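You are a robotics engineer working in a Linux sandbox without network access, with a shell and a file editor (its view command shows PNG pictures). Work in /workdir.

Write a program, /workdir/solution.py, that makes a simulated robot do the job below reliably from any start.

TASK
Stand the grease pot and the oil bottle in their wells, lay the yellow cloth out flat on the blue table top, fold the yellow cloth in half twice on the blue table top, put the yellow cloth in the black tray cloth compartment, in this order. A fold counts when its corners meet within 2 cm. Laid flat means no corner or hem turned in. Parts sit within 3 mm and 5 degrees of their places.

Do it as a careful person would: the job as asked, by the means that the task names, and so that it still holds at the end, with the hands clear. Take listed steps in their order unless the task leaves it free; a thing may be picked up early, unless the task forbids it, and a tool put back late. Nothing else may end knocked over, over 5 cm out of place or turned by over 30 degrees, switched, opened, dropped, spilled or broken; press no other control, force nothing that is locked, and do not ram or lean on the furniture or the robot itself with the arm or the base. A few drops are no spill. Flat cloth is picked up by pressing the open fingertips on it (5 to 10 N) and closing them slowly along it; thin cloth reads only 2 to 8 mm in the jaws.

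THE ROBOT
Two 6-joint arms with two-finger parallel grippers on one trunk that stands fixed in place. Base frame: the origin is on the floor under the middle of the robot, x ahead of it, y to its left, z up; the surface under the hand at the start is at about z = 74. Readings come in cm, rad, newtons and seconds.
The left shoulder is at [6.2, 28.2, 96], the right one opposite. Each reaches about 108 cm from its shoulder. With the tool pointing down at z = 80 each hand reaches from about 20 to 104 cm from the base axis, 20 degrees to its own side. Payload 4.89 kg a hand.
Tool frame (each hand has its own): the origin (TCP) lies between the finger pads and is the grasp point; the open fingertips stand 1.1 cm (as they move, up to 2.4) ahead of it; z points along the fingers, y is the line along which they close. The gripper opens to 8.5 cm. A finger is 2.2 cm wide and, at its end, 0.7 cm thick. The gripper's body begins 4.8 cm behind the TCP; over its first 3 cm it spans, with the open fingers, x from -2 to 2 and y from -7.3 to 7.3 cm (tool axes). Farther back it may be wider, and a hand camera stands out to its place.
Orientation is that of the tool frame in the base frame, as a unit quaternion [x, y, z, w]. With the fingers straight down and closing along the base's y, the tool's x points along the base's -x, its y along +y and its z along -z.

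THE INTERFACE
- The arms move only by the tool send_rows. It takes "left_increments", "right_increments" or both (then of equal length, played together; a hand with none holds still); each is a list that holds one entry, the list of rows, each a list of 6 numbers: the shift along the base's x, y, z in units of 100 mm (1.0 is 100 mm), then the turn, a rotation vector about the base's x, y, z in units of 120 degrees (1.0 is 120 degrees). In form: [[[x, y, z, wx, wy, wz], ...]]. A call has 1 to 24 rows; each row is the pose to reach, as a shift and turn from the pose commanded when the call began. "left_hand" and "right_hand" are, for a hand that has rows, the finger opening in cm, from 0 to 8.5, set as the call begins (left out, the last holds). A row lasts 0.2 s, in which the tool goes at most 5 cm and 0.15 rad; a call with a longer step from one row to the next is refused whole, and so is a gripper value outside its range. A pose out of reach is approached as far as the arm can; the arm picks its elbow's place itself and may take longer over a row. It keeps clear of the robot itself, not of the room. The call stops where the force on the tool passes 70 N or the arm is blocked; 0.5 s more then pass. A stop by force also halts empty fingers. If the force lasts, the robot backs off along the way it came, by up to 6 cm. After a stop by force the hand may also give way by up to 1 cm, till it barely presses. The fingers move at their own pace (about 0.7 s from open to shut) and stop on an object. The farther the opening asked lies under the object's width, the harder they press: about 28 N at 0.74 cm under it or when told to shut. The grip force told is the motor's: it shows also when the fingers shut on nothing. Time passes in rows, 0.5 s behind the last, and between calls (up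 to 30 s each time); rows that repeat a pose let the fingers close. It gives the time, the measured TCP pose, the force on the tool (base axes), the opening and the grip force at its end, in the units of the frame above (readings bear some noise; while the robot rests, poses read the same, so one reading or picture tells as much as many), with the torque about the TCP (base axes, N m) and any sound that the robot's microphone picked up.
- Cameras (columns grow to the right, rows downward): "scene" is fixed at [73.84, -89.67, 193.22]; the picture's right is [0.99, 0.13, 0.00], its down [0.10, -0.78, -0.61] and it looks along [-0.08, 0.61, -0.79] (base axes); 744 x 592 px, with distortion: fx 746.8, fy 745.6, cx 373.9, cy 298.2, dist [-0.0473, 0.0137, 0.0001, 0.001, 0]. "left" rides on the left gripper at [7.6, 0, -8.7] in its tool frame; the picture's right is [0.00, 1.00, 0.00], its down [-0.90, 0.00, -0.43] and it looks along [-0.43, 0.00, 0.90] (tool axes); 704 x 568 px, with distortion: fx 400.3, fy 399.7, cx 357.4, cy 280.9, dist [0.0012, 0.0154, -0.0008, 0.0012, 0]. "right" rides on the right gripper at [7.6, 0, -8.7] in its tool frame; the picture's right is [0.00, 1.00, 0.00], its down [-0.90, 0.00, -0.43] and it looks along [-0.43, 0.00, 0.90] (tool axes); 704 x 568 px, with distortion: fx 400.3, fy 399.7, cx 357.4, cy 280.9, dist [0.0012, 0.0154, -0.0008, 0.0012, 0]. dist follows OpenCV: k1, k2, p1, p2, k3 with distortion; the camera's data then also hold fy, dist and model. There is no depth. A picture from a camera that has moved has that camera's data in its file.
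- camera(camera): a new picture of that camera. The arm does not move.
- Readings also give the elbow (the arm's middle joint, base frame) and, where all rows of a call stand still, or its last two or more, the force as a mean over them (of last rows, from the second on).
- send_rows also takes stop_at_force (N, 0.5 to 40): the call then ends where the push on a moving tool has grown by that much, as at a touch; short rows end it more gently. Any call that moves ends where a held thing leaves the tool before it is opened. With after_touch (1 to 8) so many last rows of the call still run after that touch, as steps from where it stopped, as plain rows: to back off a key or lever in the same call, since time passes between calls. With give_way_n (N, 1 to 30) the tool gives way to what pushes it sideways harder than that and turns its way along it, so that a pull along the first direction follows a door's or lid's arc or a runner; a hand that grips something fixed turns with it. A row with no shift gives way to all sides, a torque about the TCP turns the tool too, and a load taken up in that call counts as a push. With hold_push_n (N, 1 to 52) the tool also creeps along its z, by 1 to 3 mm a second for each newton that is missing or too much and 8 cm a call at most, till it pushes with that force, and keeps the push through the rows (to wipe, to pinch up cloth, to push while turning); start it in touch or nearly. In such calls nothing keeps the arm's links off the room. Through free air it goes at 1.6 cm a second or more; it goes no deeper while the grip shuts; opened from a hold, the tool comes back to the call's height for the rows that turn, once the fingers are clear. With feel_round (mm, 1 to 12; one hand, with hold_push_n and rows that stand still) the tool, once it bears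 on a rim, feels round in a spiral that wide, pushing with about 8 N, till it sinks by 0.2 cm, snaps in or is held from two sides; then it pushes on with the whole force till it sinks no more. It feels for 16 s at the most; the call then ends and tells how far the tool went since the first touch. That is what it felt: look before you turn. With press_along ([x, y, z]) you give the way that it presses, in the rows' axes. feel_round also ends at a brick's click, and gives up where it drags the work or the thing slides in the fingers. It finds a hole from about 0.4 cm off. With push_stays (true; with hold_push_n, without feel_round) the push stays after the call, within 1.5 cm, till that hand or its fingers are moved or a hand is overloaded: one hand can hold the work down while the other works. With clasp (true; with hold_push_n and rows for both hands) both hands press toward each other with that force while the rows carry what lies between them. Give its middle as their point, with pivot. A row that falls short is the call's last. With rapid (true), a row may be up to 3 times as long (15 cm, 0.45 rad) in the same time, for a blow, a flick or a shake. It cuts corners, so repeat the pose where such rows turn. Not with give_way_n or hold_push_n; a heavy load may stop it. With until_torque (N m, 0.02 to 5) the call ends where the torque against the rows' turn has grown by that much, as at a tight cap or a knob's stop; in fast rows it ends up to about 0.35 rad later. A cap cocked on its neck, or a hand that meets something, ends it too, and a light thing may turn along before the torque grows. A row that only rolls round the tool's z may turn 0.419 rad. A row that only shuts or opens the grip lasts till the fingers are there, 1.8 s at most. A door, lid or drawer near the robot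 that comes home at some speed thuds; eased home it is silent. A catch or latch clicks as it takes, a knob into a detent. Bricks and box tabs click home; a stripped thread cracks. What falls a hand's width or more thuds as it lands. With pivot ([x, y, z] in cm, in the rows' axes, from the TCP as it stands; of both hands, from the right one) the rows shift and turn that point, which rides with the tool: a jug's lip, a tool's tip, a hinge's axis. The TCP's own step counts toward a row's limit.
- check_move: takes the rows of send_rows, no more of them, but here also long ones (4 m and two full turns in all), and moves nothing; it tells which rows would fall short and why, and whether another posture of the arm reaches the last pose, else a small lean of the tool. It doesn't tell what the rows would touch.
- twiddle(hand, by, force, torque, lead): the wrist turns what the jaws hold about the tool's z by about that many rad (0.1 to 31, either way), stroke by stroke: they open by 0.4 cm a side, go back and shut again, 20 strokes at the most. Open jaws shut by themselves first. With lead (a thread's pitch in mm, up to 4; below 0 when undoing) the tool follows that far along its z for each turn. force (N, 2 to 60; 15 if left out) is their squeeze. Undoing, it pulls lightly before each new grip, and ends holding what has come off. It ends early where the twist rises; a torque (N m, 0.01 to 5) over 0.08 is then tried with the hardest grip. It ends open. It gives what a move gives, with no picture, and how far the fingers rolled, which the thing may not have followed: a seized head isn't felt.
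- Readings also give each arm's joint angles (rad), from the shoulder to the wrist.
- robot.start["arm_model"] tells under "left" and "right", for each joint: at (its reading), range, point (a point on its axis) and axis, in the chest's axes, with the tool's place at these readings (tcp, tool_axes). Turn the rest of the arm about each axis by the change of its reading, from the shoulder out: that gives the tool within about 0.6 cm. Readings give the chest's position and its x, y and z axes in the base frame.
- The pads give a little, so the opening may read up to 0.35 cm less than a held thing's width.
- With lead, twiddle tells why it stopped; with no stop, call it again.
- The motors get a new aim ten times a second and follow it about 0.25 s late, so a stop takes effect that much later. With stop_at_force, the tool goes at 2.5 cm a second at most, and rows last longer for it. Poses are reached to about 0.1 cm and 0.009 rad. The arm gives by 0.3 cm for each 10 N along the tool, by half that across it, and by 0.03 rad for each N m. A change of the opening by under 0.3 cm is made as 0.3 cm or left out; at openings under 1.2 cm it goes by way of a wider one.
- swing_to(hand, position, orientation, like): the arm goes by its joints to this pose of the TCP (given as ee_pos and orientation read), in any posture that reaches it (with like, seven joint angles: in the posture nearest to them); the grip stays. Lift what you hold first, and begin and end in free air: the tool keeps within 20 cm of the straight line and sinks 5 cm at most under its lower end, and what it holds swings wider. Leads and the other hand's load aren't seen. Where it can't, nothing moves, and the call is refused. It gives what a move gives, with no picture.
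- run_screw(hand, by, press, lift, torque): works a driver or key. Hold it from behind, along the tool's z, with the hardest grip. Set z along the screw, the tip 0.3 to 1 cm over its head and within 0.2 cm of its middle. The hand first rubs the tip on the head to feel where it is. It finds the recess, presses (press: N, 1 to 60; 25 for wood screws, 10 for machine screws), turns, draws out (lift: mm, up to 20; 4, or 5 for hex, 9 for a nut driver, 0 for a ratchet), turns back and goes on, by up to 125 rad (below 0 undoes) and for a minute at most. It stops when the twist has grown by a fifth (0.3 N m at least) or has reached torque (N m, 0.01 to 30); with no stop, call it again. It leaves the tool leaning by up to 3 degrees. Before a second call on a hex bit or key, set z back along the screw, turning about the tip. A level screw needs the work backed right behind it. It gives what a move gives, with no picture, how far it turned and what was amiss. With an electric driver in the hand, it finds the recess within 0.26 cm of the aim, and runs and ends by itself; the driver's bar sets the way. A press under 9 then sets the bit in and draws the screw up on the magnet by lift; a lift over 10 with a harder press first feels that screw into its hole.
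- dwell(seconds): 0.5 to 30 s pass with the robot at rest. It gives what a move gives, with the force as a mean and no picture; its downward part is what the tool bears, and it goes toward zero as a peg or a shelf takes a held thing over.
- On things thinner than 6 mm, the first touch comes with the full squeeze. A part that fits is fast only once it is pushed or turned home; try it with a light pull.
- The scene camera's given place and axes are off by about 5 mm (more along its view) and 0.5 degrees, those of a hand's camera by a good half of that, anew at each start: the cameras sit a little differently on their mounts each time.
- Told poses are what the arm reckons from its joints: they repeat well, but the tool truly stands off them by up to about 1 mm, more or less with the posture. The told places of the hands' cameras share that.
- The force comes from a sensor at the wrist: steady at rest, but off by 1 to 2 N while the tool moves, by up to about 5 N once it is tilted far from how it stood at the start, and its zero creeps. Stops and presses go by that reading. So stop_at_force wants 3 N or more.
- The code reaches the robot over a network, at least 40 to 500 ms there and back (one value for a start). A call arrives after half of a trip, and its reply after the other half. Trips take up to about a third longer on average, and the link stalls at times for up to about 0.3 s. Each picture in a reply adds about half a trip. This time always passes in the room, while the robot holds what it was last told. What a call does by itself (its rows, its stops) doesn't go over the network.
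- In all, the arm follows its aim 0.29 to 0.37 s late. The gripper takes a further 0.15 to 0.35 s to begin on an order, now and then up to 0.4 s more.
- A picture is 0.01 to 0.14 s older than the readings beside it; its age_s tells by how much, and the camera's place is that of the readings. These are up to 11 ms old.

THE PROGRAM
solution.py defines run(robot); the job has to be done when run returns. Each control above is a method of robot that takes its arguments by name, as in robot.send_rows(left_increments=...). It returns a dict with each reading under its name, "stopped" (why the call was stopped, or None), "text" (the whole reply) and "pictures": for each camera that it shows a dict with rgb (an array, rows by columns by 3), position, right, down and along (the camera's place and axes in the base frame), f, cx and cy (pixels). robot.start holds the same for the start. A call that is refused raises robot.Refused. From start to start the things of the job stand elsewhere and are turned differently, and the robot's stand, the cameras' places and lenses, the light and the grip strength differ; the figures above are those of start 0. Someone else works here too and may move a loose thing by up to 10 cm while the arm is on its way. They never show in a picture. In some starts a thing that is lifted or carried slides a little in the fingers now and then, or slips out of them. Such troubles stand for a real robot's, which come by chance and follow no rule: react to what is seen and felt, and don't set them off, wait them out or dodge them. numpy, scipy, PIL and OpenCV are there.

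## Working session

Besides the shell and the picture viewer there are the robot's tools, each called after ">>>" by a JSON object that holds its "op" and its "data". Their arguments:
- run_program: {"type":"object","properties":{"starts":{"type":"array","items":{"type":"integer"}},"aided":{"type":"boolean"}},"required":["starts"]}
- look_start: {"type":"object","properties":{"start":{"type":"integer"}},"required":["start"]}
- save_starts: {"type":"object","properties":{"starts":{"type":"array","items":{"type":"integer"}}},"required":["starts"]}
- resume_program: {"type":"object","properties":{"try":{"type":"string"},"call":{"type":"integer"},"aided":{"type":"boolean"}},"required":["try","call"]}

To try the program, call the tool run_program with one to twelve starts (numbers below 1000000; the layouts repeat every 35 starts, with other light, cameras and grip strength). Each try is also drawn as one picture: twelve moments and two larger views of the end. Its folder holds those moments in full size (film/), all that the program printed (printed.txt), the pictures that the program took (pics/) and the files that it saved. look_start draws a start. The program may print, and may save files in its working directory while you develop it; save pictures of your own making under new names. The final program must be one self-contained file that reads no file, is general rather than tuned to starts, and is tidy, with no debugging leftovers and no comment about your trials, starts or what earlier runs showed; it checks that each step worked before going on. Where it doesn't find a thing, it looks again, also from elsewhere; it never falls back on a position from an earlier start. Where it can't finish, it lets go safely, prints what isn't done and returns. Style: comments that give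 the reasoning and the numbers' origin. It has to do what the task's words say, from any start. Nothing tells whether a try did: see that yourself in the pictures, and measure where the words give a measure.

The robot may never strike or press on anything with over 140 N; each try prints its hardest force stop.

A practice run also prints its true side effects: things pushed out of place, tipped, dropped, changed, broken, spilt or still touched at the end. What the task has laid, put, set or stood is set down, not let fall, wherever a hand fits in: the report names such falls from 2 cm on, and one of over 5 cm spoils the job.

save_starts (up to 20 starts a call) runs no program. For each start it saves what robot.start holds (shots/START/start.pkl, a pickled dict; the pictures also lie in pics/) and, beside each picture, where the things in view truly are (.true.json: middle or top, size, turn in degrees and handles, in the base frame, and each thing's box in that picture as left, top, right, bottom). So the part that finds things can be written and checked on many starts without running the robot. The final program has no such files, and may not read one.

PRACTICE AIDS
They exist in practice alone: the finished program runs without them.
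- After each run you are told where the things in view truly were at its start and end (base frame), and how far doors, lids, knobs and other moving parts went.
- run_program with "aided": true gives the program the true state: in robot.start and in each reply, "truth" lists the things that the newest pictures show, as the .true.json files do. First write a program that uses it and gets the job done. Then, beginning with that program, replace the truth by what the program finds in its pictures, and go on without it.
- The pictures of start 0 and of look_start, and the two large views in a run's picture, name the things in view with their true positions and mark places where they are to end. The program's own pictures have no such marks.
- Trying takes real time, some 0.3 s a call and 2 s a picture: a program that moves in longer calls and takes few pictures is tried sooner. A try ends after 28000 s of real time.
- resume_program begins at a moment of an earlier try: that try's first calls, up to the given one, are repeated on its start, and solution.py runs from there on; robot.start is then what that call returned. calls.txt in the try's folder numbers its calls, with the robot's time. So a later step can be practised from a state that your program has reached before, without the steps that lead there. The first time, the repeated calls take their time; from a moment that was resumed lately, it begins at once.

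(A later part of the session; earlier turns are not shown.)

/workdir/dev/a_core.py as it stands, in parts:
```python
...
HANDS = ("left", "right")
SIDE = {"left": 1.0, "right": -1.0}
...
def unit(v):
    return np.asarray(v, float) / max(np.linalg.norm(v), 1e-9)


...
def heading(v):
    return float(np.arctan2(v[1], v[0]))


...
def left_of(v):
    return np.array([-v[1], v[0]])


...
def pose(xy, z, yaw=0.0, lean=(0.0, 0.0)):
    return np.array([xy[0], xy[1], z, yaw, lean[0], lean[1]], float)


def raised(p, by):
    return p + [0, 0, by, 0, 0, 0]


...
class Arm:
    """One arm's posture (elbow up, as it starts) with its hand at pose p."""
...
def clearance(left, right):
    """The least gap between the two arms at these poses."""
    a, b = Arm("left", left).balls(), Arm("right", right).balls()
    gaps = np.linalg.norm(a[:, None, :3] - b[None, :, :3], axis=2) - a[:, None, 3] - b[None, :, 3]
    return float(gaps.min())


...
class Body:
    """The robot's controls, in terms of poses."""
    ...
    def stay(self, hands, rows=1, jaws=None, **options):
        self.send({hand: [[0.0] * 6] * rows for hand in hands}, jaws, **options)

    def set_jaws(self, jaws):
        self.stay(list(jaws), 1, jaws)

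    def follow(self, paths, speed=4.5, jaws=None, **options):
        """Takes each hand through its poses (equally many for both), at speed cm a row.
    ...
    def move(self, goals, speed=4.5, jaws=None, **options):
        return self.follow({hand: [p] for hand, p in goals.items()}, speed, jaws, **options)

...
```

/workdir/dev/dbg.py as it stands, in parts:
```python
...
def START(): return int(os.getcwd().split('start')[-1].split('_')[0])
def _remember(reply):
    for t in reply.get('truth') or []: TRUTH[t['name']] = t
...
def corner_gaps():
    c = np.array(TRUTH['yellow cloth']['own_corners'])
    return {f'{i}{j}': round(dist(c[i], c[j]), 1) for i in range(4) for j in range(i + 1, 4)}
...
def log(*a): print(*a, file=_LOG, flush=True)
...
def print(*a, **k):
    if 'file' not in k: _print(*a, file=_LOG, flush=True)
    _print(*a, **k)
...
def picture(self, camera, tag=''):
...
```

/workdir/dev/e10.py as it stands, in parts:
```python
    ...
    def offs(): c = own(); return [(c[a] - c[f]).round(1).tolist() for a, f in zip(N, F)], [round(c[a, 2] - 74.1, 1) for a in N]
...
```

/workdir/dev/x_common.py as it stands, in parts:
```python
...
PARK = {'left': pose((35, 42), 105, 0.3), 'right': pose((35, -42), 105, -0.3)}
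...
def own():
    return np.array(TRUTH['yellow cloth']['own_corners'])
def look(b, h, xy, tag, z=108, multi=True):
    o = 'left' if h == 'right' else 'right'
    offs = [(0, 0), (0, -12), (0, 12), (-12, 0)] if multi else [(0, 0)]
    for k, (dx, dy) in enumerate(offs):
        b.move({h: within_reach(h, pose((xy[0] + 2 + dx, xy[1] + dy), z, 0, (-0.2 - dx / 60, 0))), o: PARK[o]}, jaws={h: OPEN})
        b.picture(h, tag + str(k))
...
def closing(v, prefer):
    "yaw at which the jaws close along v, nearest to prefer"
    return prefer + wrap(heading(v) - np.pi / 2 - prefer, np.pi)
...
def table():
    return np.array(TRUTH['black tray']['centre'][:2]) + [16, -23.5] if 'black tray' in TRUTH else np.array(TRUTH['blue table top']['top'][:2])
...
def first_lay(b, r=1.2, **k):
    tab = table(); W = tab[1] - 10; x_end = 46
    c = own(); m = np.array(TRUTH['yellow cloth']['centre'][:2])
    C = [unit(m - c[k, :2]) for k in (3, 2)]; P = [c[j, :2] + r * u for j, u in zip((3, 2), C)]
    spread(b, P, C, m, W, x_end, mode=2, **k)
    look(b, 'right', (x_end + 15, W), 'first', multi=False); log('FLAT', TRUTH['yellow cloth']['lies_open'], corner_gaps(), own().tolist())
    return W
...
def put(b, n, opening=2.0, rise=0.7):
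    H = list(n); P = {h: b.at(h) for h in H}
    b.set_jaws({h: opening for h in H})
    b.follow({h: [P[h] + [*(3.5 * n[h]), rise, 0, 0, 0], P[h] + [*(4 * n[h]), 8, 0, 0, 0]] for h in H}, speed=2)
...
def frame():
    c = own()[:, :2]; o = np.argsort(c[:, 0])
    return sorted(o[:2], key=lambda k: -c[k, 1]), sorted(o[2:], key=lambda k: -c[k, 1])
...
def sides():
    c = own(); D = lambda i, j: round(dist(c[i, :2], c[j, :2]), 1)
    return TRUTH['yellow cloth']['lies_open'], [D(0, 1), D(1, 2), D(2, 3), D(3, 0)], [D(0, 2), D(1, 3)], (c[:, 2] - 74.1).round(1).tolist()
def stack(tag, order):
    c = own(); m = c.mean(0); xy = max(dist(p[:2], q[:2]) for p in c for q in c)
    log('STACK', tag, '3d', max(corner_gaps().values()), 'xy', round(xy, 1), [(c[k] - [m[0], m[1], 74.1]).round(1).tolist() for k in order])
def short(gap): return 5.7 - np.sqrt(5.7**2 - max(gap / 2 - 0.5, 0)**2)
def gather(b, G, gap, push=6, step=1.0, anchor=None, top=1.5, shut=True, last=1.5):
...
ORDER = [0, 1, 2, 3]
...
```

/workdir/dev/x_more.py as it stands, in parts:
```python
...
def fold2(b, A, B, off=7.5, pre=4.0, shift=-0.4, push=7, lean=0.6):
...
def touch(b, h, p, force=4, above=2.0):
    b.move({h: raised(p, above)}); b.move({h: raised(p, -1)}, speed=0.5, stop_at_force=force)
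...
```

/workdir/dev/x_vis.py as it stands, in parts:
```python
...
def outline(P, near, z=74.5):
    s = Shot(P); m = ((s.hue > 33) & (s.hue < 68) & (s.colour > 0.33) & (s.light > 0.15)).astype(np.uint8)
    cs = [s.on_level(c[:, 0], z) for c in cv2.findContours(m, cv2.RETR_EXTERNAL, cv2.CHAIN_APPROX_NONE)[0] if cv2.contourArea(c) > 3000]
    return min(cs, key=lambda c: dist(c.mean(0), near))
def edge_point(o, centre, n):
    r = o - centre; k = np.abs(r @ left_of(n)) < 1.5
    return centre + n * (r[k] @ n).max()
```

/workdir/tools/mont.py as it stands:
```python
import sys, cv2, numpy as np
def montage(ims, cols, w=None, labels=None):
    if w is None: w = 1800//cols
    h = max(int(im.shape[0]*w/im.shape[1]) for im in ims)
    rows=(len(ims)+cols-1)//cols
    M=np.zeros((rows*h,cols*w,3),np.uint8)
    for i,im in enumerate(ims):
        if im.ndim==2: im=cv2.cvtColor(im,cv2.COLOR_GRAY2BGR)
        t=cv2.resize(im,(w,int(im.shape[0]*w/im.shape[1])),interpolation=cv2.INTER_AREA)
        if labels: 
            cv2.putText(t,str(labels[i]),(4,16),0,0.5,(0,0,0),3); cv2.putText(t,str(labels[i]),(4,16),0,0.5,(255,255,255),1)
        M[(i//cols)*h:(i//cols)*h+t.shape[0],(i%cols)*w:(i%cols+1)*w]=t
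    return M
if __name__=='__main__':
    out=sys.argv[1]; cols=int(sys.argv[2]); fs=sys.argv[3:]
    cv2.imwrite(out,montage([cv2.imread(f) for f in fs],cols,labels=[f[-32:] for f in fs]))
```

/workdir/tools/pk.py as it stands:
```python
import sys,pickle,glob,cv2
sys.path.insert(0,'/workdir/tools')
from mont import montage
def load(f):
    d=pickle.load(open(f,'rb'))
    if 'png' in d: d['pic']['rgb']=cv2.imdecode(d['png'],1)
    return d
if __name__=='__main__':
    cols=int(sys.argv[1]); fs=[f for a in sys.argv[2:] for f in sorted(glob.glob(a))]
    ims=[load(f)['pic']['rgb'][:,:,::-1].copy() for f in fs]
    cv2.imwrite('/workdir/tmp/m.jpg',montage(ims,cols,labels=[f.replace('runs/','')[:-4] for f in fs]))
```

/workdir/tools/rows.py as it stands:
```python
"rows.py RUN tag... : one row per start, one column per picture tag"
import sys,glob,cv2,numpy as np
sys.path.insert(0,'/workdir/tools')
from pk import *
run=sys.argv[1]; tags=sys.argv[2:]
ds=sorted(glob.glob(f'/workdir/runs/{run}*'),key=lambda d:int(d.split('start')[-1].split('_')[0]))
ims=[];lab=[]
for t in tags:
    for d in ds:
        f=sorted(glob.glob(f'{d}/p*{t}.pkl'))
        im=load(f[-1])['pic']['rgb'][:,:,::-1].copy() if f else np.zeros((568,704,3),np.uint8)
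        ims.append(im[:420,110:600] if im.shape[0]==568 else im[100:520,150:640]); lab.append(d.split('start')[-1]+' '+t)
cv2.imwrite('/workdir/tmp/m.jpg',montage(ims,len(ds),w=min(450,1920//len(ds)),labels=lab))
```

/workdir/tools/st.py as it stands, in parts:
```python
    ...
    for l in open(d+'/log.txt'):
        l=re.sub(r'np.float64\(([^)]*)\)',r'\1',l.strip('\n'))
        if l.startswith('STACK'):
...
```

View /workdir/tmp/m.jpg

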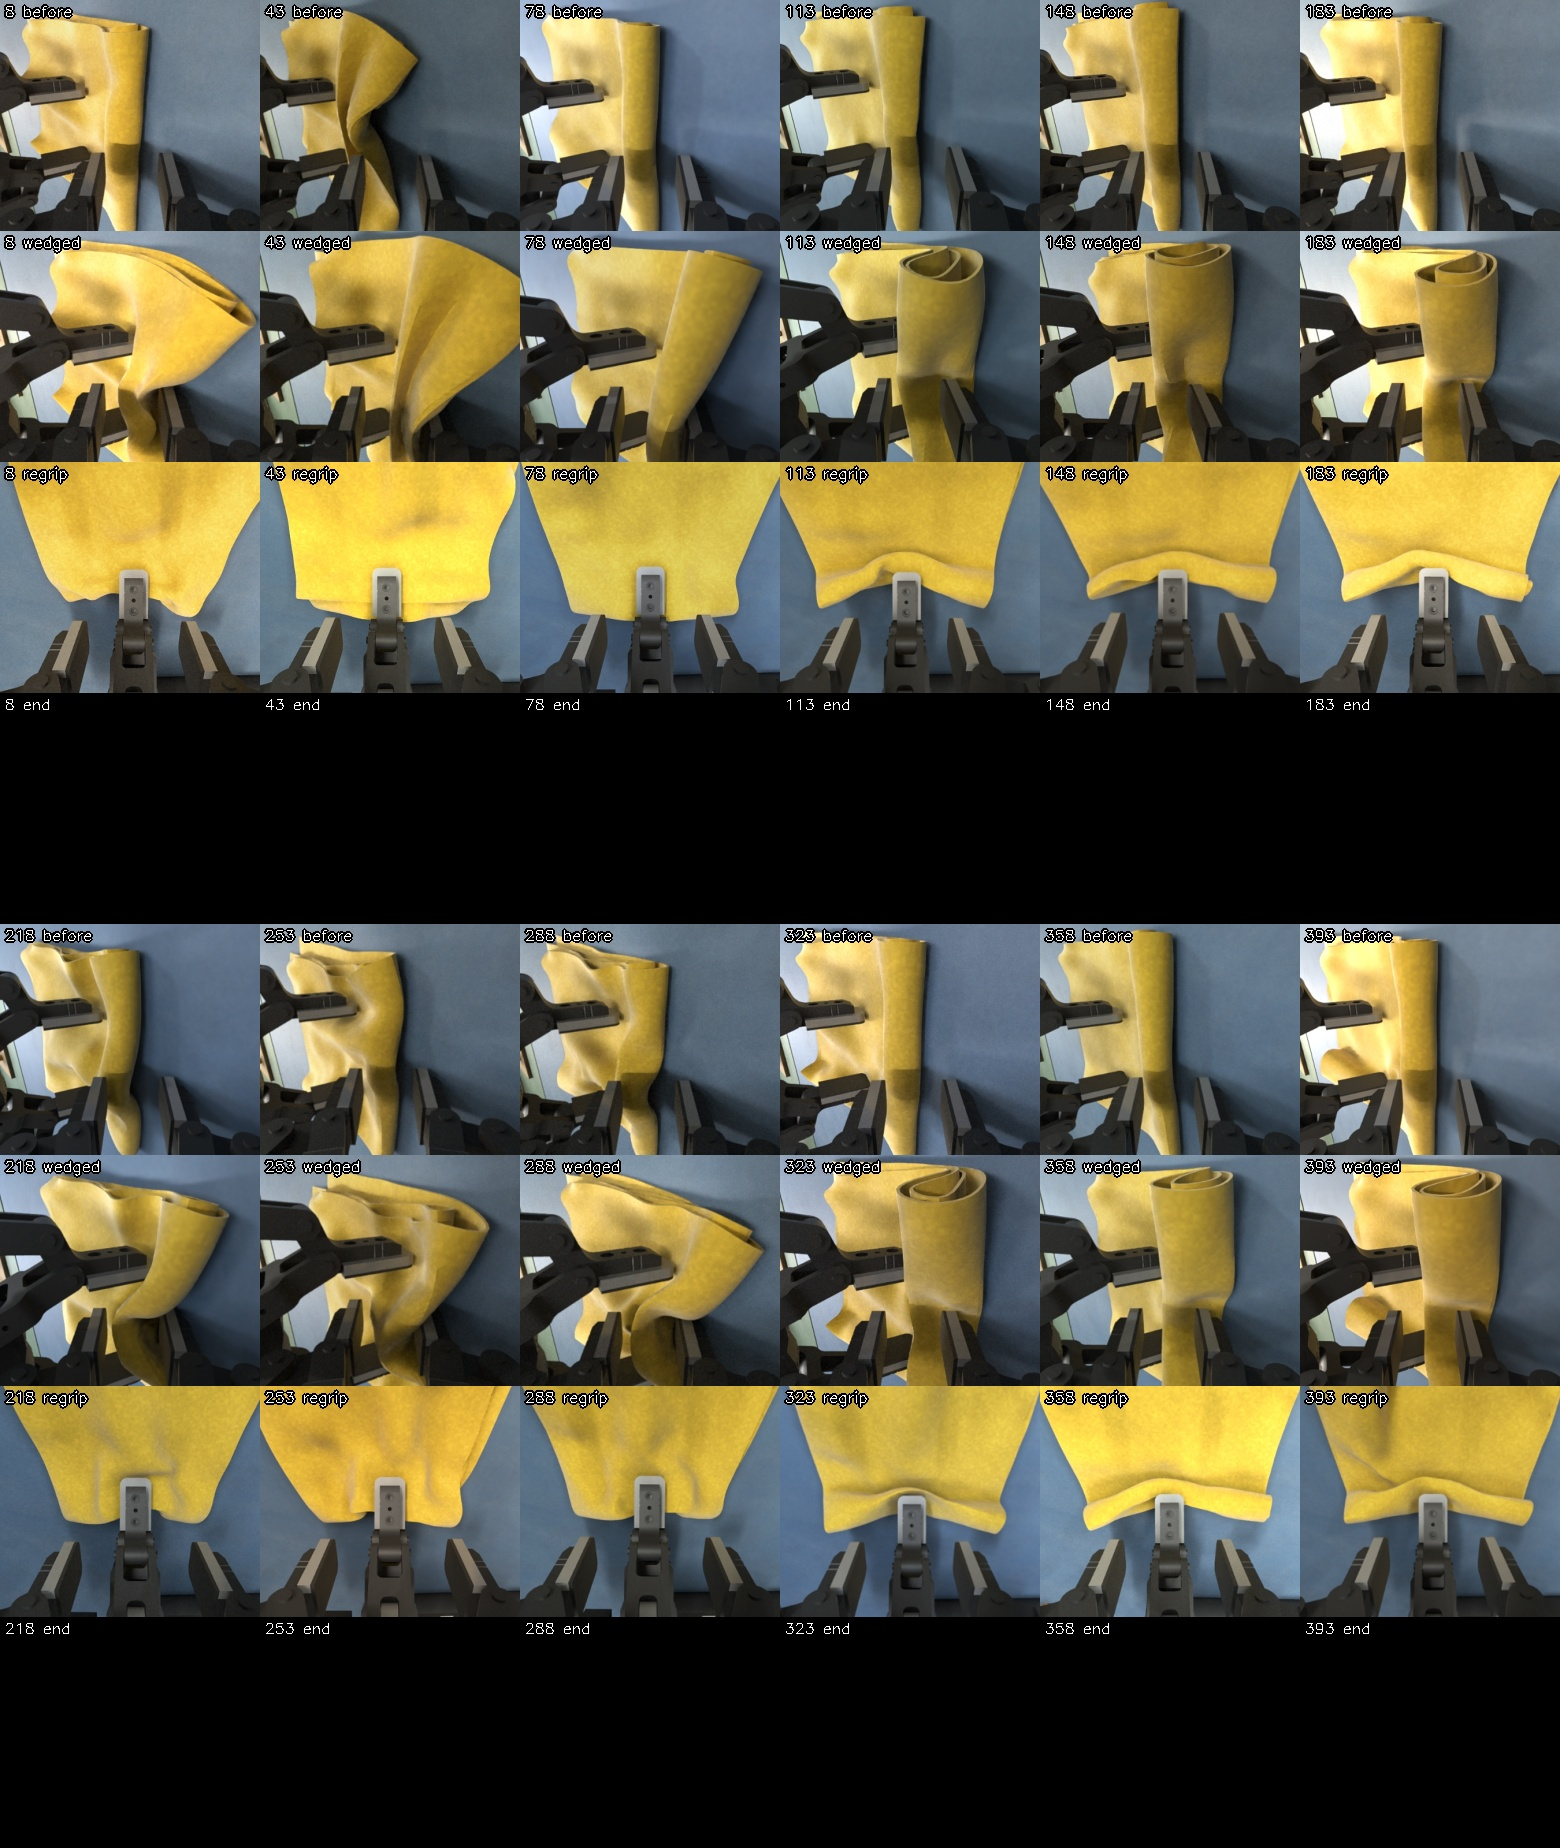

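```bash
cd /workdir; grep -h "LAID\|PULLED" runs/022*/log.txt | sed 's/np.float64//g' | cut -c1-170; for r in 008 009 010 011 012; do ls -d runs/$r* | tr '\n' ' '; echo; done; grep -H "FLAT" runs/00[5-9]*/log.txt runs/01[01]*/log.txt | cut -c1-140 | grep -v "start\(8\|43\|78\|113\|148\|183\|218\|253\|288\|323\|358\|393\)/" | head -20; python3 tools/rows.py 2>/dev/null | head -2
```

```text
LAID (0.98, [30.9, 31.1, 30.2, 30.5], [44.9, 41.9], [0.1, 1.0, 0.2, 0.0])
PULLED IN 7.5 [-5.2, -4.8, 3.9, 4.0] 0.81
LAID (0.99, [30.9, 31.0, 30.1, 30.6], [44.8, 41.8], [0.1, 1.1, 0.2, 0.0])
PULLED IN 7.5 [-5.2, -4.9, 4.1, 4.2] 0.72
LAID (0.98, [30.9, 31.0, 30.3, 30.7], [44.8, 42.1], [0.0, 1.2, 0.3, 0.0])
PULLED IN 7.5 [-5.3, -5.1, 4.9, 4.9] 1.0
LAID (0.98, [30.9, 31.1, 30.7, 31.4], [45.0, 42.7], [0.0, 1.1, 0.2, 0.0])
PULLED IN 7.5 [-5.2, -4.7, 4.5, 5.0] 1.09
LAID (0.98, [30.9, 31.2, 30.5, 31.4], [44.8, 42.9], [0.0, 1.2, 0.2, 0.0])
PULLED IN 7.5 [-5.0, -4.1, 4.0, 5.3] 0.88
LAID (0.98, [30.9, 31.0, 30.7, 31.4], [44.8, 42.9], [0.1, 1.2, 0.2, 0.0])
PULLED IN 7.5 [-5.1, -4.7, 4.5, 5.0] 1.08
LAID (0.98, [30.9, 31.2, 30.2, 30.6], [44.9, 42.0], [0.1, 1.0, 0.2, 0.0])
PULLED IN 7.5 [-5.2, -4.7, 4.4, 4.7] 0.95
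LAID (0.98, [30.8, 31.1, 30.1, 30.5], [44.8, 41.8], [0.0, 1.1, 0.2, 0.0])
PULLED IN 7.5 [-4.7, -4.5, 4.9, 4.8] 1.16
LAID (0.98, [30.9, 31.1, 30.6, 31.4], [44.9, 42.8], [0.1, 1.2, 0.2, 0.0])
PULLED IN 7.5 [-5.0, -4.7, 4.7, 5.0] 0.99
LAID (0.98, [30.8, 31.0, 30.1, 30.6], [44.9, 41.7], [0.0, 1.2, 0.2, 0.0])
PULLED IN 7.5 [-4.8, -2.4, 3.8, 4.0] 0.72
LAID (0.98, [31.0, 31.2, 30.6, 30.9], [45.0, 42.4], [0.1, 1.1, 0.4, 0.0])
PULLED IN 7.5 [-5.1, -4.8, 4.4, 4.9] 1.03
LAID (0.98, [30.9, 31.1, 30.5, 31.3], [44.8, 42.7], [0.0, 1.2, 0.2, 0.0])
PULLED IN 7.5 [-5.1, -4.8, 4.5, 4.9] 1.01
runs/008_start113 runs/008_start148 runs/008_start183 runs/008_start218 runs/008_start253 runs/008_start43 runs/008_start78 runs/008_start8 
runs/009_start113 runs/009_start148 runs/009_start183 runs/009_start218 runs/009_start253 runs/009_start288 runs/009_start323 runs/009_start358 runs/009_start393 runs/009_start43 runs/009_start78 runs/009_start8 
runs/010_start113 runs/010_start148 runs/010_start183 runs/010_start218 runs/010_start253 runs/010_start43 runs/010_start78 runs/010_start8 
runs/011_start113 runs/011_start148 runs/011_start183 runs/011_start218 runs/011_start253 runs/011_start43 runs/011_start78 runs/011_start8 
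runs/012_start113 runs/012_start148 runs/012_start183 runs/012_start218 runs/012_start253 runs/012_start43 runs/012_start78 runs/012_start8 
```

```bash
cd /workdir; cat tools/pk.py; python3 tools/pk.py 3 runs/022_start{8,78,113}/p*first0.pkl runs/022_start{8,78,113}/p*fold10.pkl runs/022_start{8,78,113}/p*packet0.pkl
```

```text
import sys,pickle,glob,cv2
sys.path.insert(0,'/workdir/tools')
from mont import montage
def load(f):
    d=pickle.load(open(f,'rb'))
    if 'png' in d: d['pic']['rgb']=cv2.imdecode(d['png'],1)
    return d
if __name__=='__main__':
    cols=int(sys.argv[1]); fs=[f for a in sys.argv[2:] for f in sorted(glob.glob(a))]
    ims=[load(f)['pic']['rgb'][:,:,::-1].copy() for f in fs]
    cv2.imwrite('/workdir/tmp/m.jpg',montage(ims,cols,labels=[f.replace('runs/','')[:-4] for f in fs]))
```

View /workdir/tmp/m.jpg

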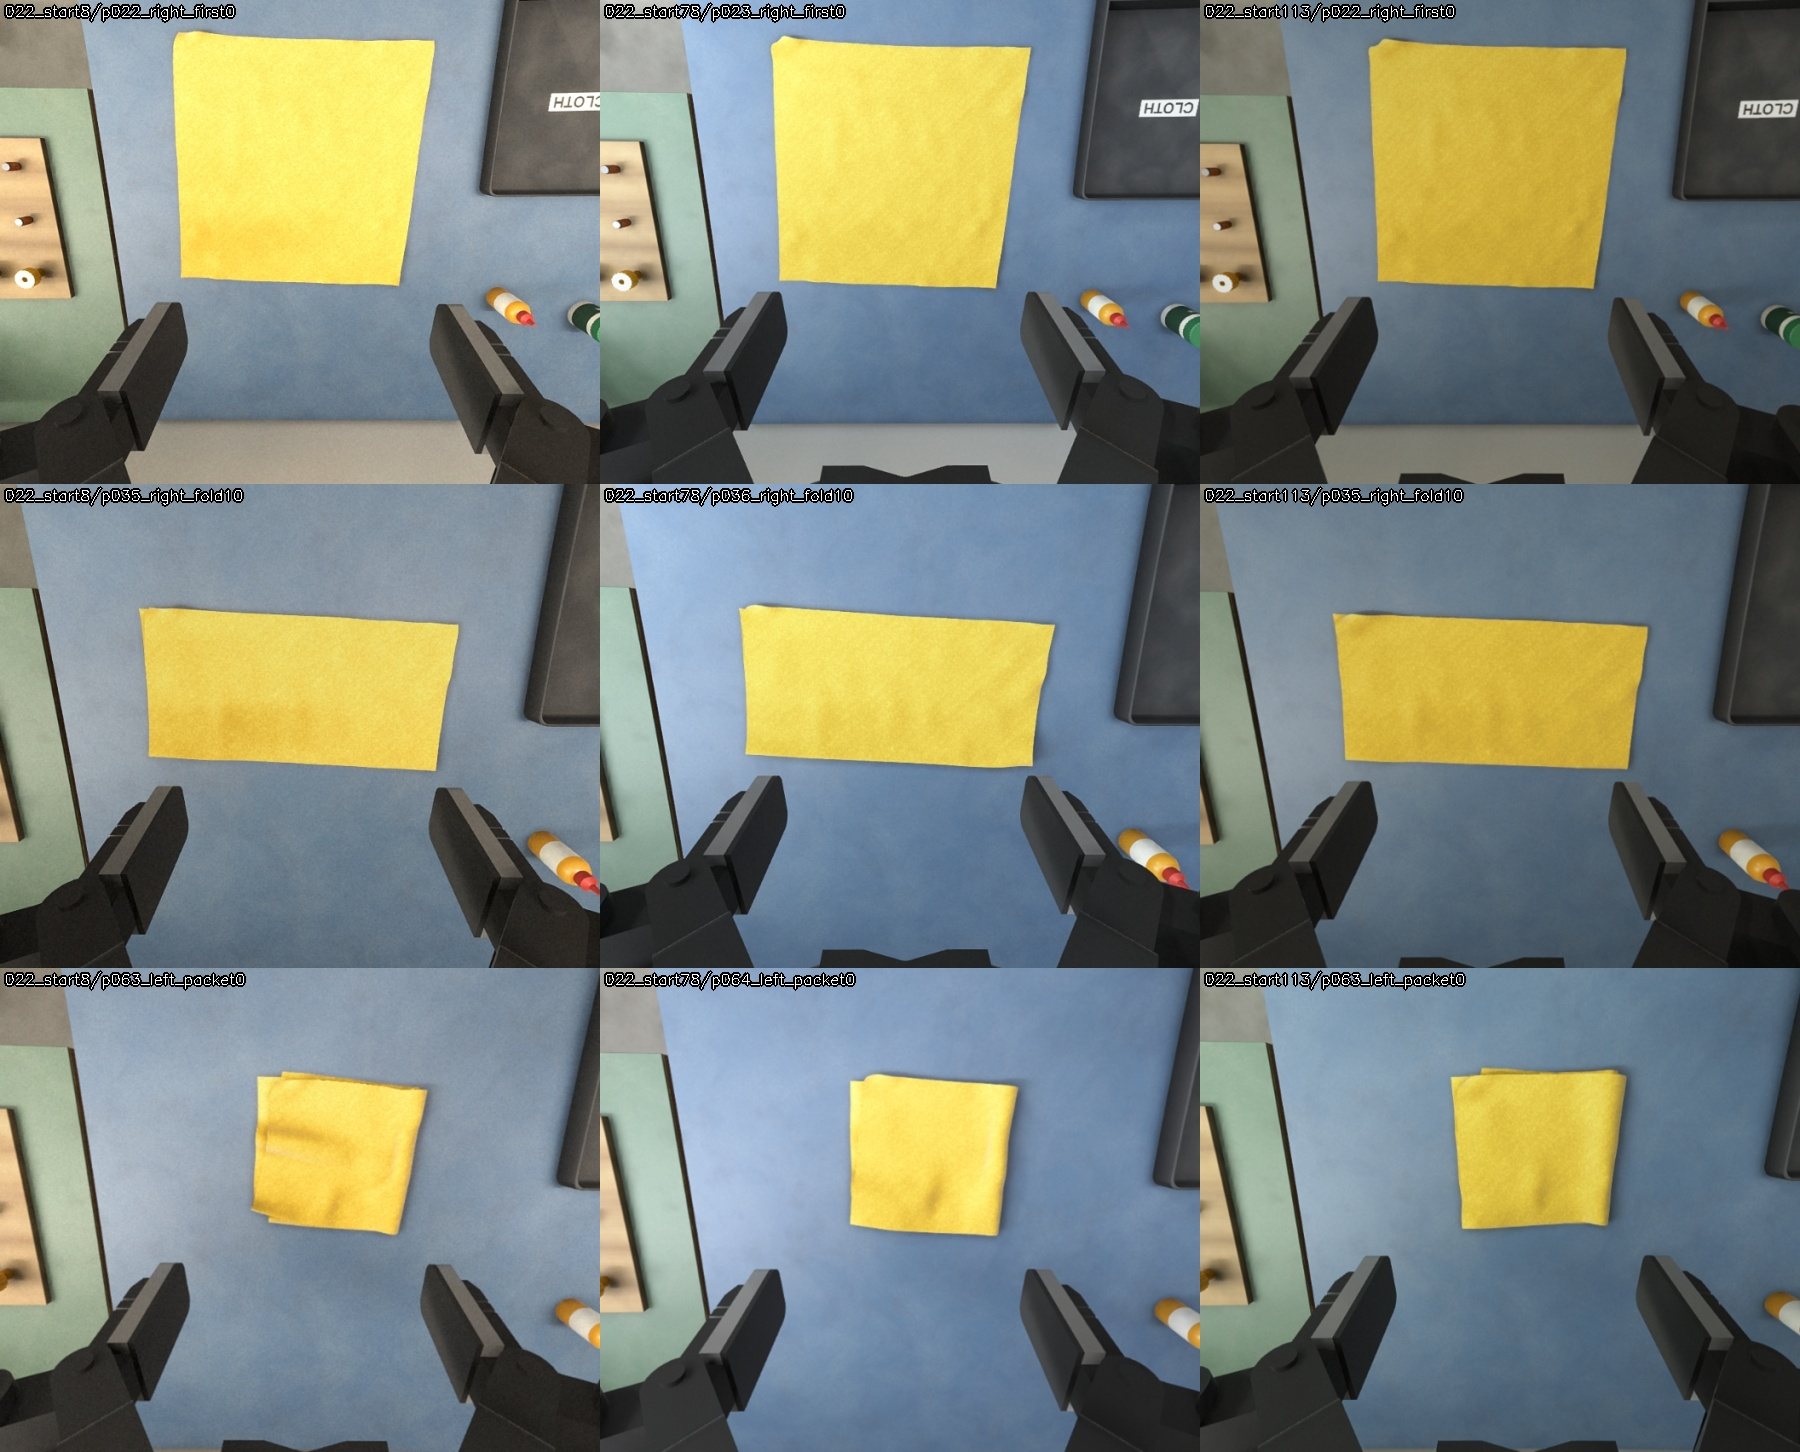

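```bash
cd /workdir; for e in 9 10 11; do echo "## e$e"; cat dev/e$e.py | cut -c1-200; done; ls -d runs/* | cut -d_ -f1 | uniq -c | tr '\n' ' '
```

```text
## e9
def sides():
    c = own(); D = lambda i, j: round(dist(c[i, :2], c[j, :2]), 1)
    return TRUTH['yellow cloth']['lies_open'], [D(0, 1), D(1, 2), D(2, 3), D(3, 0)], [D(0, 2), D(1, 3)], (c[:, 2] - 74.1).round(1).tolist()
def pull(b, i, j, push, by, inset=4.5):
    c = own()[:, :2]
    if c[i, 1] < c[j, 1]: i, j = j, i
    u = unit(c[i] - c[j])
    G = {'left': pose(c[i] - inset * u, Z, closing(u, -0.8)), 'right': pose(c[j] + inset * u, Z, closing(u, 0.8))}
    b.move({h: raised(p, 10) for h, p in G.items()}, jaws={h: 0 for h in G})
    b.move({h: raised(p, 1.5) for h, p in G.items()})
    b.move({h: raised(p, -1) for h, p in G.items()}, speed=0.5, stop_at_force=3)
    b.stay(HANDS, 2, hold_push_n=push)
    b.move({h: b.at(h) + [*(SIDE[h] * by * u), 0, 0, 0, 0] for h in G}, speed=0.4, hold_push_n=push)
    b.move({h: raised(b.at(h), 10) for h in G})
    b.picture('left', 'pulled'); log('PULL', i, j, push, by, sides())
def stack(tag):
    c = own(); m = c.mean(0)
    log('STACK', tag, 'max3d', max(corner_gaps().values()), 'L1..L4', [(c[k] - [m[0], m[1], 74.1]).round(1).tolist() for k in (1, 2, 3, 0)])
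def regrip(b, edge, d, yaw, kind, depth, push):
    out = 1.0; gap = depth + out; lean = {'plain': 0, 'steps': 0, 'leansteps': 0.08}[kind]
    p = pose(edge + (out - gap / 2) * d, Z + 0.4, yaw, -lean * d)
    b.move({'left': raised(p, 8)}, jaws={'left': gap}); b.move({'left': raised(p, 2.5)})
    b.move({'left': raised(p, -1.5)}, speed=0.5, stop_at_force=4); b.stay(['left'], 2, hold_push_n=push)
    if kind != 'plain':
        n = int(np.ceil((gap - 1.4) / 0.9)); step = (gap - 1.4) / n
        for k in range(n):
            b.move({'left': b.at('left') + [*(-d * step / 2), 0, 0, 0, 0]}, speed=0.2, jaws={'left': gap - (k + 1) * step}, hold_push_n=push)
    b.stay(['left'], 1, {'left': 0})
    log('REGRIP', kind, depth, push, b.gap('left'), b.readings['left_grasp_force'], b.force('left'))
def main(robot):
    b = Body(robot); _remember(robot.start); v = (START() // 35) % 8; rng = np.random.default_rng(v)
    r = [1.2, 2.2, 3.0, 4.0][v % 4]
    W = first_lay(b, r=r, lean=0, height=0.6, press=True, flap=max(r - 1.5, 0), gap=3.0 if v < 4 else 3.5); log('LAID', r, sides())
    pull(b, 1, 3, [4, 8][v // 4], 2.0); pull(b, 0, 2, 4, 1.0)
    look(b, 'right', (60, W), 'smooth', multi=False)
    gap, side = 3.5, 4
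    N, F = frame(); c = own()[:, :2]
    M = [(c[a] + c[f]) / 2 for a, f in zip(N, F)]; e = unit(M[0] - M[1]); n = left_of(e)
    G = {h: pose(m - SIDE[h] * side * e, Z, closing(n, -SIDE[h] * 1.57)) for h, m in zip(HANDS, M)}
    grab(b, G, gap)
    drape(b, {h: G[h][:2] + 10 * n for h in HANDS}, n, 15.7 - gap / 2, 0.7, 1.5, tag='1')
    put(b, {h: n for h in HANDS}, 1.4)
    state(b, 'right', 'fold1', (57, W))
    c = own()[:, :2]; A = (c[N[0]] + c[F[0]]) / 2; B = (c[N[1]] + c[F[1]]) / 2
    d = unit(A - B); f = left_of(d)
    gap, push, off = [(8, 6, 6.5), (8, 12, 6.5), (7, 9, 6.5), (8.5, 18, 6.5)][(v + v // 4) % 4]
    b.move({'right': PARK['right']})
    G = {'left': pose((A + B) / 2 + off * f, Z, closing(d, 0))}
    grab(b, G, gap, push); log('VAR2', gap, push, off)
    E = G['left'][:2] + 8 * d; depth = gap / 2
    for it in range(4):
        drape(b, {'left': E}, d, 15.7 - depth, 0.6, 1.6)
        put(b, {'left': d}, 1.8)
        state(b, 'left', f'packet{it}_', E - 6 * d); stack(it)
        if it == 3: break
        kind = ['plain', 'steps', 'leansteps'][(v + it) % 3]; edge = E + (depth - 0.3) * d
        depth = float(rng.choice([2.5, 4.0])); push = int(rng.choice([6, 12]))
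        regrip(b, edge, d, G['left'][3], kind, depth, push); b.picture('left', f'regrip{it}')
    print(v, corner_gaps())
## e10
def main(robot):
    b = Body(robot); _remember(robot.start); v = (START() // 35) % 12
    W = first_lay(b, r=1.2, lean=0, height=0.6, press=True); log('LAID', sides())
    if TRUTH['yellow cloth']['lies_open'] < 0.9: return
    gap, side = 3.5, 4.5
    N, F = frame(); c = own()[:, :2]
    M = [(c[a] + c[f]) / 2 for a, f in zip(N, F)]; e = unit(M[0] - M[1]); n = -left_of(e)
    G = {h: pose(m - SIDE[h] * side * e, Z, closing(n, -SIDE[h] * 1.57)) for h, m in zip(HANDS, M)}
    log('BEFORE', own().tolist())
    gather(b, G, gap, 6, [0, 0.7][v // 6])
    drape(b, {h: G[h][:2] + 7 * n for h in HANDS}, n, 15.7 - gap / 2, 0.7, 1.5)
    put(b, {h: n for h in HANDS}, 1.4)
    look(b, 'right', (58, W), 'fold1', z=98, multi=False)
    def offs(): c = own(); return [(c[a] - c[f]).round(1).tolist() for a, f in zip(N, F)], [round(c[a, 2] - 74.1, 1) for a in N]
    log('FOLD1 top-bottom', offs())
    if v % 2:
        c = own()[:, :2]
        for h, a, f in zip(HANDS, N, F):
            by = c[f] - c[a]; o = 'left' if h == 'right' else 'right'
            if np.linalg.norm(by) > 0.3:
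                b.move({o: PARK[o]}); nudge(b, h, c[a] + 3.5 * n - SIDE[h] * 3.5 * e, by, 0)
                b.move({h: raised(b.at(h), 12)}); b.picture(h, 'nudged'); log('NUDGED', h, offs(), 'bottom moved', (own()[f, :2] - c[f]).round(1))
    c = own()[:, :2]; A = (c[N[0]] + c[F[0]]) / 2; B = (c[N[1]] + c[F[1]]) / 2
    d = unit(A - B); f = -left_of(d)
    gap, push, step = [(8, 6, 0), (8, 6, 1.3), (8, 9, 1.3)][v % 3]; off = 7.5
    b.move({'right': PARK['right']})
    G = {'left': pose((A + B) / 2 + off * f, Z, closing(d, 0))}
    gather(b, G, gap, push, step); b.picture('left', 'pinched2')
    E = G['left'][:2] + 7 * d; depth = gap / 2; order = (N[0], F[0], F[1], N[1])
    drape(b, {'left': E}, d, 15.7 - depth, 0.6, 1.6)
    put(b, {'left': d}, 1.8)
    look(b, 'left', E - 6 * d, 'packet', z=98, multi=False); stack('fold2', order)
    edge = E + (depth - 0.3) * d; depth = [3.0, 4.0][v // 2 % 2]; out = 1.2
    gather(b, {'left': pose(edge + (out - depth) / 2 * d, Z, G['left'][3])}, depth + out, 6, 0.7, {'left': -d}, top=2.5); b.picture('left', 'regrip')
    comp = table() + [-12.8, 23.5]; L = 15.7 - depth / 2 - 0.5
    drape(b, {'left': comp + (L - 7.8) * d}, d, L, 0.6, 2.0, floor=Z + 0.4, run=4, over=5)
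    put(b, {'left': d * 0.7}, 2.0, 2.0)
    look(b, 'left', comp, 'end', z=98, multi=False); stack('end', order)
## e11
def main(robot):
    b = Body(robot); _remember(robot.start); v = (START() // 35) % 12
    W = first_lay(b, r=1.2, lean=0, height=0.6, press=True); log('LAID', sides())
    if TRUTH['yellow cloth']['lies_open'] < 0.9: return
    gap, side = 3.5, 4.5
    N, F = frame(); c = own()[:, :2]; ORDER[:] = (N[0], F[0], F[1], N[1])
    M = [(c[a] + c[f]) / 2 for a, f in zip(N, F)]; e = unit(M[0] - M[1]); n = -left_of(e)
    skew, twist = [(0, 0), (0.015, 0), (0, 0.2), (0, -0.2)][v % 4]
    G = {h: pose(m - SIDE[h] * side * e - SIDE[h] * 11 * skew * n, Z, closing(n, -SIDE[h] * 1.57) + twist) for h, m in zip(HANDS, M)}
    gather(b, G, gap, 6, 0)
    drape(b, {h: G[h][:2] + 7 * n for h in HANDS}, n, 15.7 - gap / 2, 0.7, 1.5)
    put(b, {h: n for h in HANDS}, 1.4)
    look(b, 'right', (58, W), 'fold1', z=98, multi=False)
    c = own(); log('FOLD1', skew, twist, [(c[a] - c[f]).round(1).tolist() for a, f in zip(N, F)])
    c = own()[:, :2]; A = (c[N[0]] + c[F[0]]) / 2; B = (c[N[1]] + c[F[1]]) / 2
    d = unit(A - B); f = -left_of(d)
    gap, push, step = 8, 7, 1.3; off = 7.5
    b.move({'right': PARK['right']})
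    G = {'left': pose((A + B) / 2 + off * f - 0.5 * d, Z, closing(d, 0))}
    gather(b, G, gap, push, step); b.picture('left', 'pinched2')
    log('PULLED IN', [round((own()[k, :2] - c[k]) @ d, 1) for k in ORDER], 'hand', round((b.at('left')[:2] - G['left'][:2]) @ d, 2))
    E = G['left'][:2] + 5 * d; depth = gap / 2
    drape(b, {'left': E}, d, 15.7 - depth, 0.6, 1.6, tag='2'); b.picture('left', 'held2'); stack('held2', ORDER)
    put(b, {'left': d}, 1.8)
    look(b, 'left', E - 6 * d, 'packet', z=98, multi=False); stack('fold2', ORDER)
    edge = E + (depth - 0.3) * d; depth = 4.5; out = 1.2; lean = [0, 0.9, 0.9][v // 4]; last = [1.5, 1.6, 2.4][v // 4]
    gather(b, {'left': pose(edge + (out - depth) / 2 * d, Z, G['left'][3])}, depth + out, 6, 0.8, {'left': -d}, top=2.5, shut=False, last=last)
    b.picture('left', 'plowed'); stack('plowed', ORDER)
    if lean:
        p = b.at('left'); r = last / 2 + 0.7
        b.follow({'left': [pose(p[:2] + d * (last / 2) * (1 - np.cos(a)), Z + 0.25 + r * np.sin(a), p[3], -a * d) for a in np.linspace(0, lean, 7)]}, speed=1)
        b.picture('left', 'leaned'); stack('leaned', ORDER)
    b.set_jaws({'left': 0}); b.picture('left', 'regrip'); log('REGRIP', lean, last, b.gap('left'), b.readings['left_grasp_force']); stack('regrip', ORDER)
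    comp = table() + [-12.8, 23.5]; L = 15.7 - 3.5
    drape(b, {'left': comp + (L - 7.8) * d}, d, L, 0.6, 1.8, floor=Z + 0.4, run=4, over=5, tag='3'); b.picture('left', 'held3'); stack('held3', ORDER)
    put(b, {'left': d * 0.9}, 2.0, 1.6)
    look(b, 'left', comp, 'end', z=98, multi=False); stack('end', ORDER)
      1 runs/002       1 runs/004       4 runs/005       6 runs/006       6 runs/007       8 runs/008      12 runs/009       8 runs/010       8 runs/011       8 runs/012       8 runs/013      12 runs/014      12 runs/015      12 runs/016      12 runs/017      12 runs/018       1 runs/019       1 runs/020      12 runs/021      12 runs/022 
```

```bash
cd /workdir; cat > tmp/c.py <<'EOF'
exec(open('dev/a_core.py').read())
for x0,y0 in ((52,-11),(42,-7),(67,-11),(55,-41)):
  for near in HANDS:
    far=[h for h in HANDS if h!=near][0]
    out=[]
    for sep,l in ((11,0.25),(11,0.3),(9,0.4)):
        cl=[]
        for ly in (0,-0.6):
            G={near:pose((x0-sep/2,y0),74,0,(l,ly)),far:pose((x0+sep/2,y0),74,-SIDE[far]*np.pi,(-l,ly))}
            cl.append((round(clearance(G['left'],G['right']),1),all(Arm(h,G[h]).fits for h in G)))
        out.append(cl)
    print(x0,y0,near,out)
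EOF
python3 tmp/c.py | sed 's/np.True_/T/g;s/np.False_/F/g'
```

```text
52 -11 left [[(3.7, True), (6.3, True)], [(6.4, True), (8.7, True)], [(9.7, True), (9.1, True)]]
52 -11 right [[(5.8, True), (3.1, True)], [(8.3, True), (5.4, True)], [(9.7, True), (8.2, True)]]
42 -7 left [[(4.5, True), (7.5, True)], [(7.0, True), (8.9, True)], [(9.7, True), (9.1, True)]]
42 -7 right [[(6.1, True), (3.1, True)], [(8.5, True), (5.4, True)], [(9.7, True), (8.2, True)]]
67 -11 left [[(3.4, False), (5.5, True)], [(6.2, False), (8.0, True)], [(9.6, False), (9.1, True)]]
67 -11 right [[(5.1, True), (2.6, True)], [(7.6, False), (5.0, True)], [(9.7, False), (8.0, True)]]
55 -41 left [[(3.3, False), (2.6, False)], [(5.9, False), (5.2, False)], [(8.2, False), (8.7, False)]]
55 -41 right [[(8.2, False), (6.5, False)], [(9.4, False), (8.4, False)], [(9.7, False), (9.1, False)]]
```

```bash
cd /workdir; cat > dev/x_new.py <<'EOF'
def drape(b, E, d, L, lean, height, floor=Z, run=7, tag='', over=2.5):
    P = {h: b.at(h) for h in E}; f = left_of(d); base = {h: (P[h][4:] @ f) * f for h in E}
    def at(back, z, l): return {h: pose(E[h] - back * d, floor + z, P[h][3], base[h] - l * d) for h in E}
    b.move({h: pose(P[h][:2], Z + L + over, P[h][3], base[h]) for h in E}, speed=1.5)
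    b.move(at(L + run, L + over, 0), speed=2); b.stay(list(E), 3)
    if tag: b.picture(list(E)[0], 'hang' + tag); stack('hang' + tag, ORDER)
    Q = [at(L + run - 2, L - 0.3, 0), at(L + run * 0.2, L - 2.5, 0.1 * lean), at(0.4 * L, 0.45 * L, 0.7 * lean), at(1.5, height + 1.2, lean), at(0, height, lean)]
    b.follow({h: [q[h] for q in Q] for h in E}, speed=1.5)
def fold2two(b, A, B, gap, pre, shift=-0.3, push=7, lean=0.6, offs=(2.5, 13.0), tilt=0.25):
    d = unit(A - B); f = -left_of(d); c = own()[:, :2]; m = (A + B) / 2 + shift * d
    G = {'left': pose(m + offs[0] * f, Z + 0.2, closing(d, 0), tilt * f), 'right': pose(m + offs[1] * f, Z + 0.2, closing(d, np.pi), -tilt * f)}
    b.move({'left': raised(G['left'], 12) + [-10, 0, 0, 0, 0, 0], 'right': raised(G['right'], 12) + [5, -10, 0, 0, 0, 0]})
    if pre:
        gather(b, G, gap, push, 1.3, shut=False, last=gap - pre)
        b.move({h: raised(b.at(h), 1.5) for h in G}); b.set_jaws({h: gap for h in G})
    gather(b, G, gap, push, 1.3)
    b.picture('left', 'pinched2')
    log('PULLED IN', gap, pre, [round(float((own()[k, :2] - c[k]) @ d), 1) for k in ORDER], b.gap('left'), b.gap('right'))
    E = {h: G[h][:2] + 4 * d for h in G}; depth = (gap + pre) / 2 - 0.3
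    drape(b, E, d, 15.7 - depth, lean, 1.6, tag='2')
    put(b, {h: d * 1.3 for h in G}, 1.8)
    b.move({'left': b.at('left') + [-10, 0, 5, 0, 0, 0], 'right': b.at('right') + [3, -20, 5, 0, 0, 0]})
    look(b, 'left', m + 7.5 * f - 2 * d, 'packet', z=98, multi=False); stack('fold2', ORDER); log('TOP', TRUTH['yellow cloth']['top_z'])
    return d, f
def wedge(b, edge, d, lean=0.85, gap=3.0, depth=3.6, pin_at=6.0, n=12, wig=0.9):
    pin_gap = 5.0; f = left_of(d)
    P = pose(edge - pin_at * d, Z - short(pin_gap), closing(f, heading(d)), 0.3 * d)
    def G(inside, z, aside=0.0):  # lower finger's outer tip edge
        r = gap / 2 + 0.7; s = short(gap)
        return pose(edge + aside * f - (inside + r * np.cos(lean) + s * np.sin(lean)) * d, z + r * np.sin(lean) - s * np.cos(lean), closing(d, 0), -lean * d)
    b.move({'right': raised(P, 12), 'left': G(-4, Z + 8)}, jaws={'right': pin_gap, 'left': gap})
    touch(b, 'right', P, 4, 3.0); b.stay(['right'], 2, hold_push_n=4, push_stays=True)
    touch(b, 'left', G(-2, Z), 3, 1.0); z = b.at('left')[2] - G(-2, 0)[2] + 0.05
    b.move({'left': G(-2, z)}); b.picture('left', 'before')
    b.follow({'left': [G(-0.7 + (depth + 0.7) * i / n, z, wig * (-1)**i * (0 < i < n)) for i in range(n + 1)]}, speed=0.5)
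    b.picture('left', 'wedged')
    b.set_jaws({'left': 1.5}); b.set_jaws({'left': 0}); log('WEDGED', b.gap('left'), b.readings['left_grasp_force'])
    b.move({'right': raised(b.at('right'), 8)}); b.picture('right', 'regrip'); stack('regrip', ORDER); b.move({'right': PARK['right']})
    return depth
def drag_in(b, d, depth, mid, lean=0.7, height=1.5):
    comp = table() + [-12.8, 23.5]; L = 15.7 - depth; p = b.at('left'); Y = np.array([0, 1.0]); yaw = closing(Y, p[3])
    wall = comp[1] - 10.3; x = comp[0]
    Q = [pose(p[:2] + 0.3 * d, p[2] + 1.5, p[3], p[4:]), pose(p[:2] + 3 * d, Z + 5, p[3], p[4:]), pose((x, wall - 4), Z + 5, yaw, -0.85 * Y),
         pose((x, wall + L - 1), Z + 5, yaw, -0.85 * Y), pose((x, wall + L + 1.0), Z + 4.5, yaw, -0.8 * Y), pose((x, wall + L + 2.4), Z + 0.4 + height, yaw, -lean * Y)]
    b.follow({'left': Q[:3]}, speed=1); b.picture('left', 'dragged'); stack('dragged', ORDER)
    b.follow({'left': Q[3:]}, speed=1); d = Y
    b.picture('left', 'down'); stack('down', ORDER)
    p = b.at('left'); b.set_jaws({'left': 2.5}); back = np.r_[d * np.sin(lean), np.cos(lean), 0, 0, 0]
    b.follow({'left': [p + [*(1.5 * d), 0.5, 0, 0, 0], p + [*(1.5 * d), 0.5, 0, 0, 0] + 5 * back, raised(p + 7 * back, 5)]}, speed=1)
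    look(b, 'left', comp, 'end', z=98, multi=False); stack('end', ORDER); log('TOP', TRUTH['yellow cloth']['top_z'], 'MARGIN', (own()[:, 1].min() - comp[1] + 10.3).round(1))
def fold1(b, W, x_mid):
    gap, side = 3.5, 4.5
    N, F = frame(); c = own()[:, :2]; ORDER[:] = (N[0], F[0], F[1], N[1])
    M = [(c[a] + c[f]) / 2 for a, f in zip(N, F)]; e = unit(M[0] - M[1]); n = -left_of(e)
    G = {h: pose(m - SIDE[h] * side * e, Z, closing(n, -SIDE[h] * 1.57)) for h, m in zip(HANDS, M)}
    gather(b, G, gap, 6, 0)
    by = x_mid + 6.2 - (M[0][0] + M[1][0]) / 2
    drape(b, {h: G[h][:2] + by * n for h in HANDS}, n, 15.7 - gap / 2, 0.7, 1.5)
    put(b, {h: n for h in HANDS}, 1.4)
    look(b, 'right', (x_mid, W), 'fold1', z=98, multi=False)
    c = own(); log('FOLD1', [(c[a] - c[f]).round(1).tolist() for a, f in zip(N, F)], c[:, 0].mean().round(1))
    c = own()[:, :2]; b.move({'right': PARK['right']})
    return (c[N[0]] + c[F[0]]) / 2, (c[N[1]] + c[F[1]]) / 2
EOF
cat > dev/e17.py <<'EOF'
def main(robot):
    b = Body(robot); _remember(robot.start); v = (START() // 35) % 12; h = 'left'
    W = first_lay(b, r=1.2, lean=0, height=0.6, press=True); log('LAID', sides())
    if TRUTH['yellow cloth']['lies_open'] < 0.9: return
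    A, B = fold1(b, W, 53)
    if v < 10: d, f = fold2two(b, A, B, *[(4, 0), (5.5, 0), (8, 0), (6, 3), (8, 4)][v // 2])
    else: d, f = fold2(b, A, B, off=7.5, push=7, shift=-0.45)
    if max(corner_gaps().values()) > 5: return
    o = outline(b.picture('left', 'packet'), (53, -10), 75)
    mid = (o.min(0) + o.max(0)) / 2; edge = edge_point(o, mid, d)
    depth = wedge(b, edge, d, n=[12, 18][v % 2]); drag_in(b, d, depth, mid)
EOF
cat dev/a_core.py dev/dbg.py dev/x_common.py dev/x_vis.py dev/x_more.py dev/x_new.py dev/e17.py > solution.py; python3 tools/mock.py 8 | tail -3
```

```text
mock ok
```

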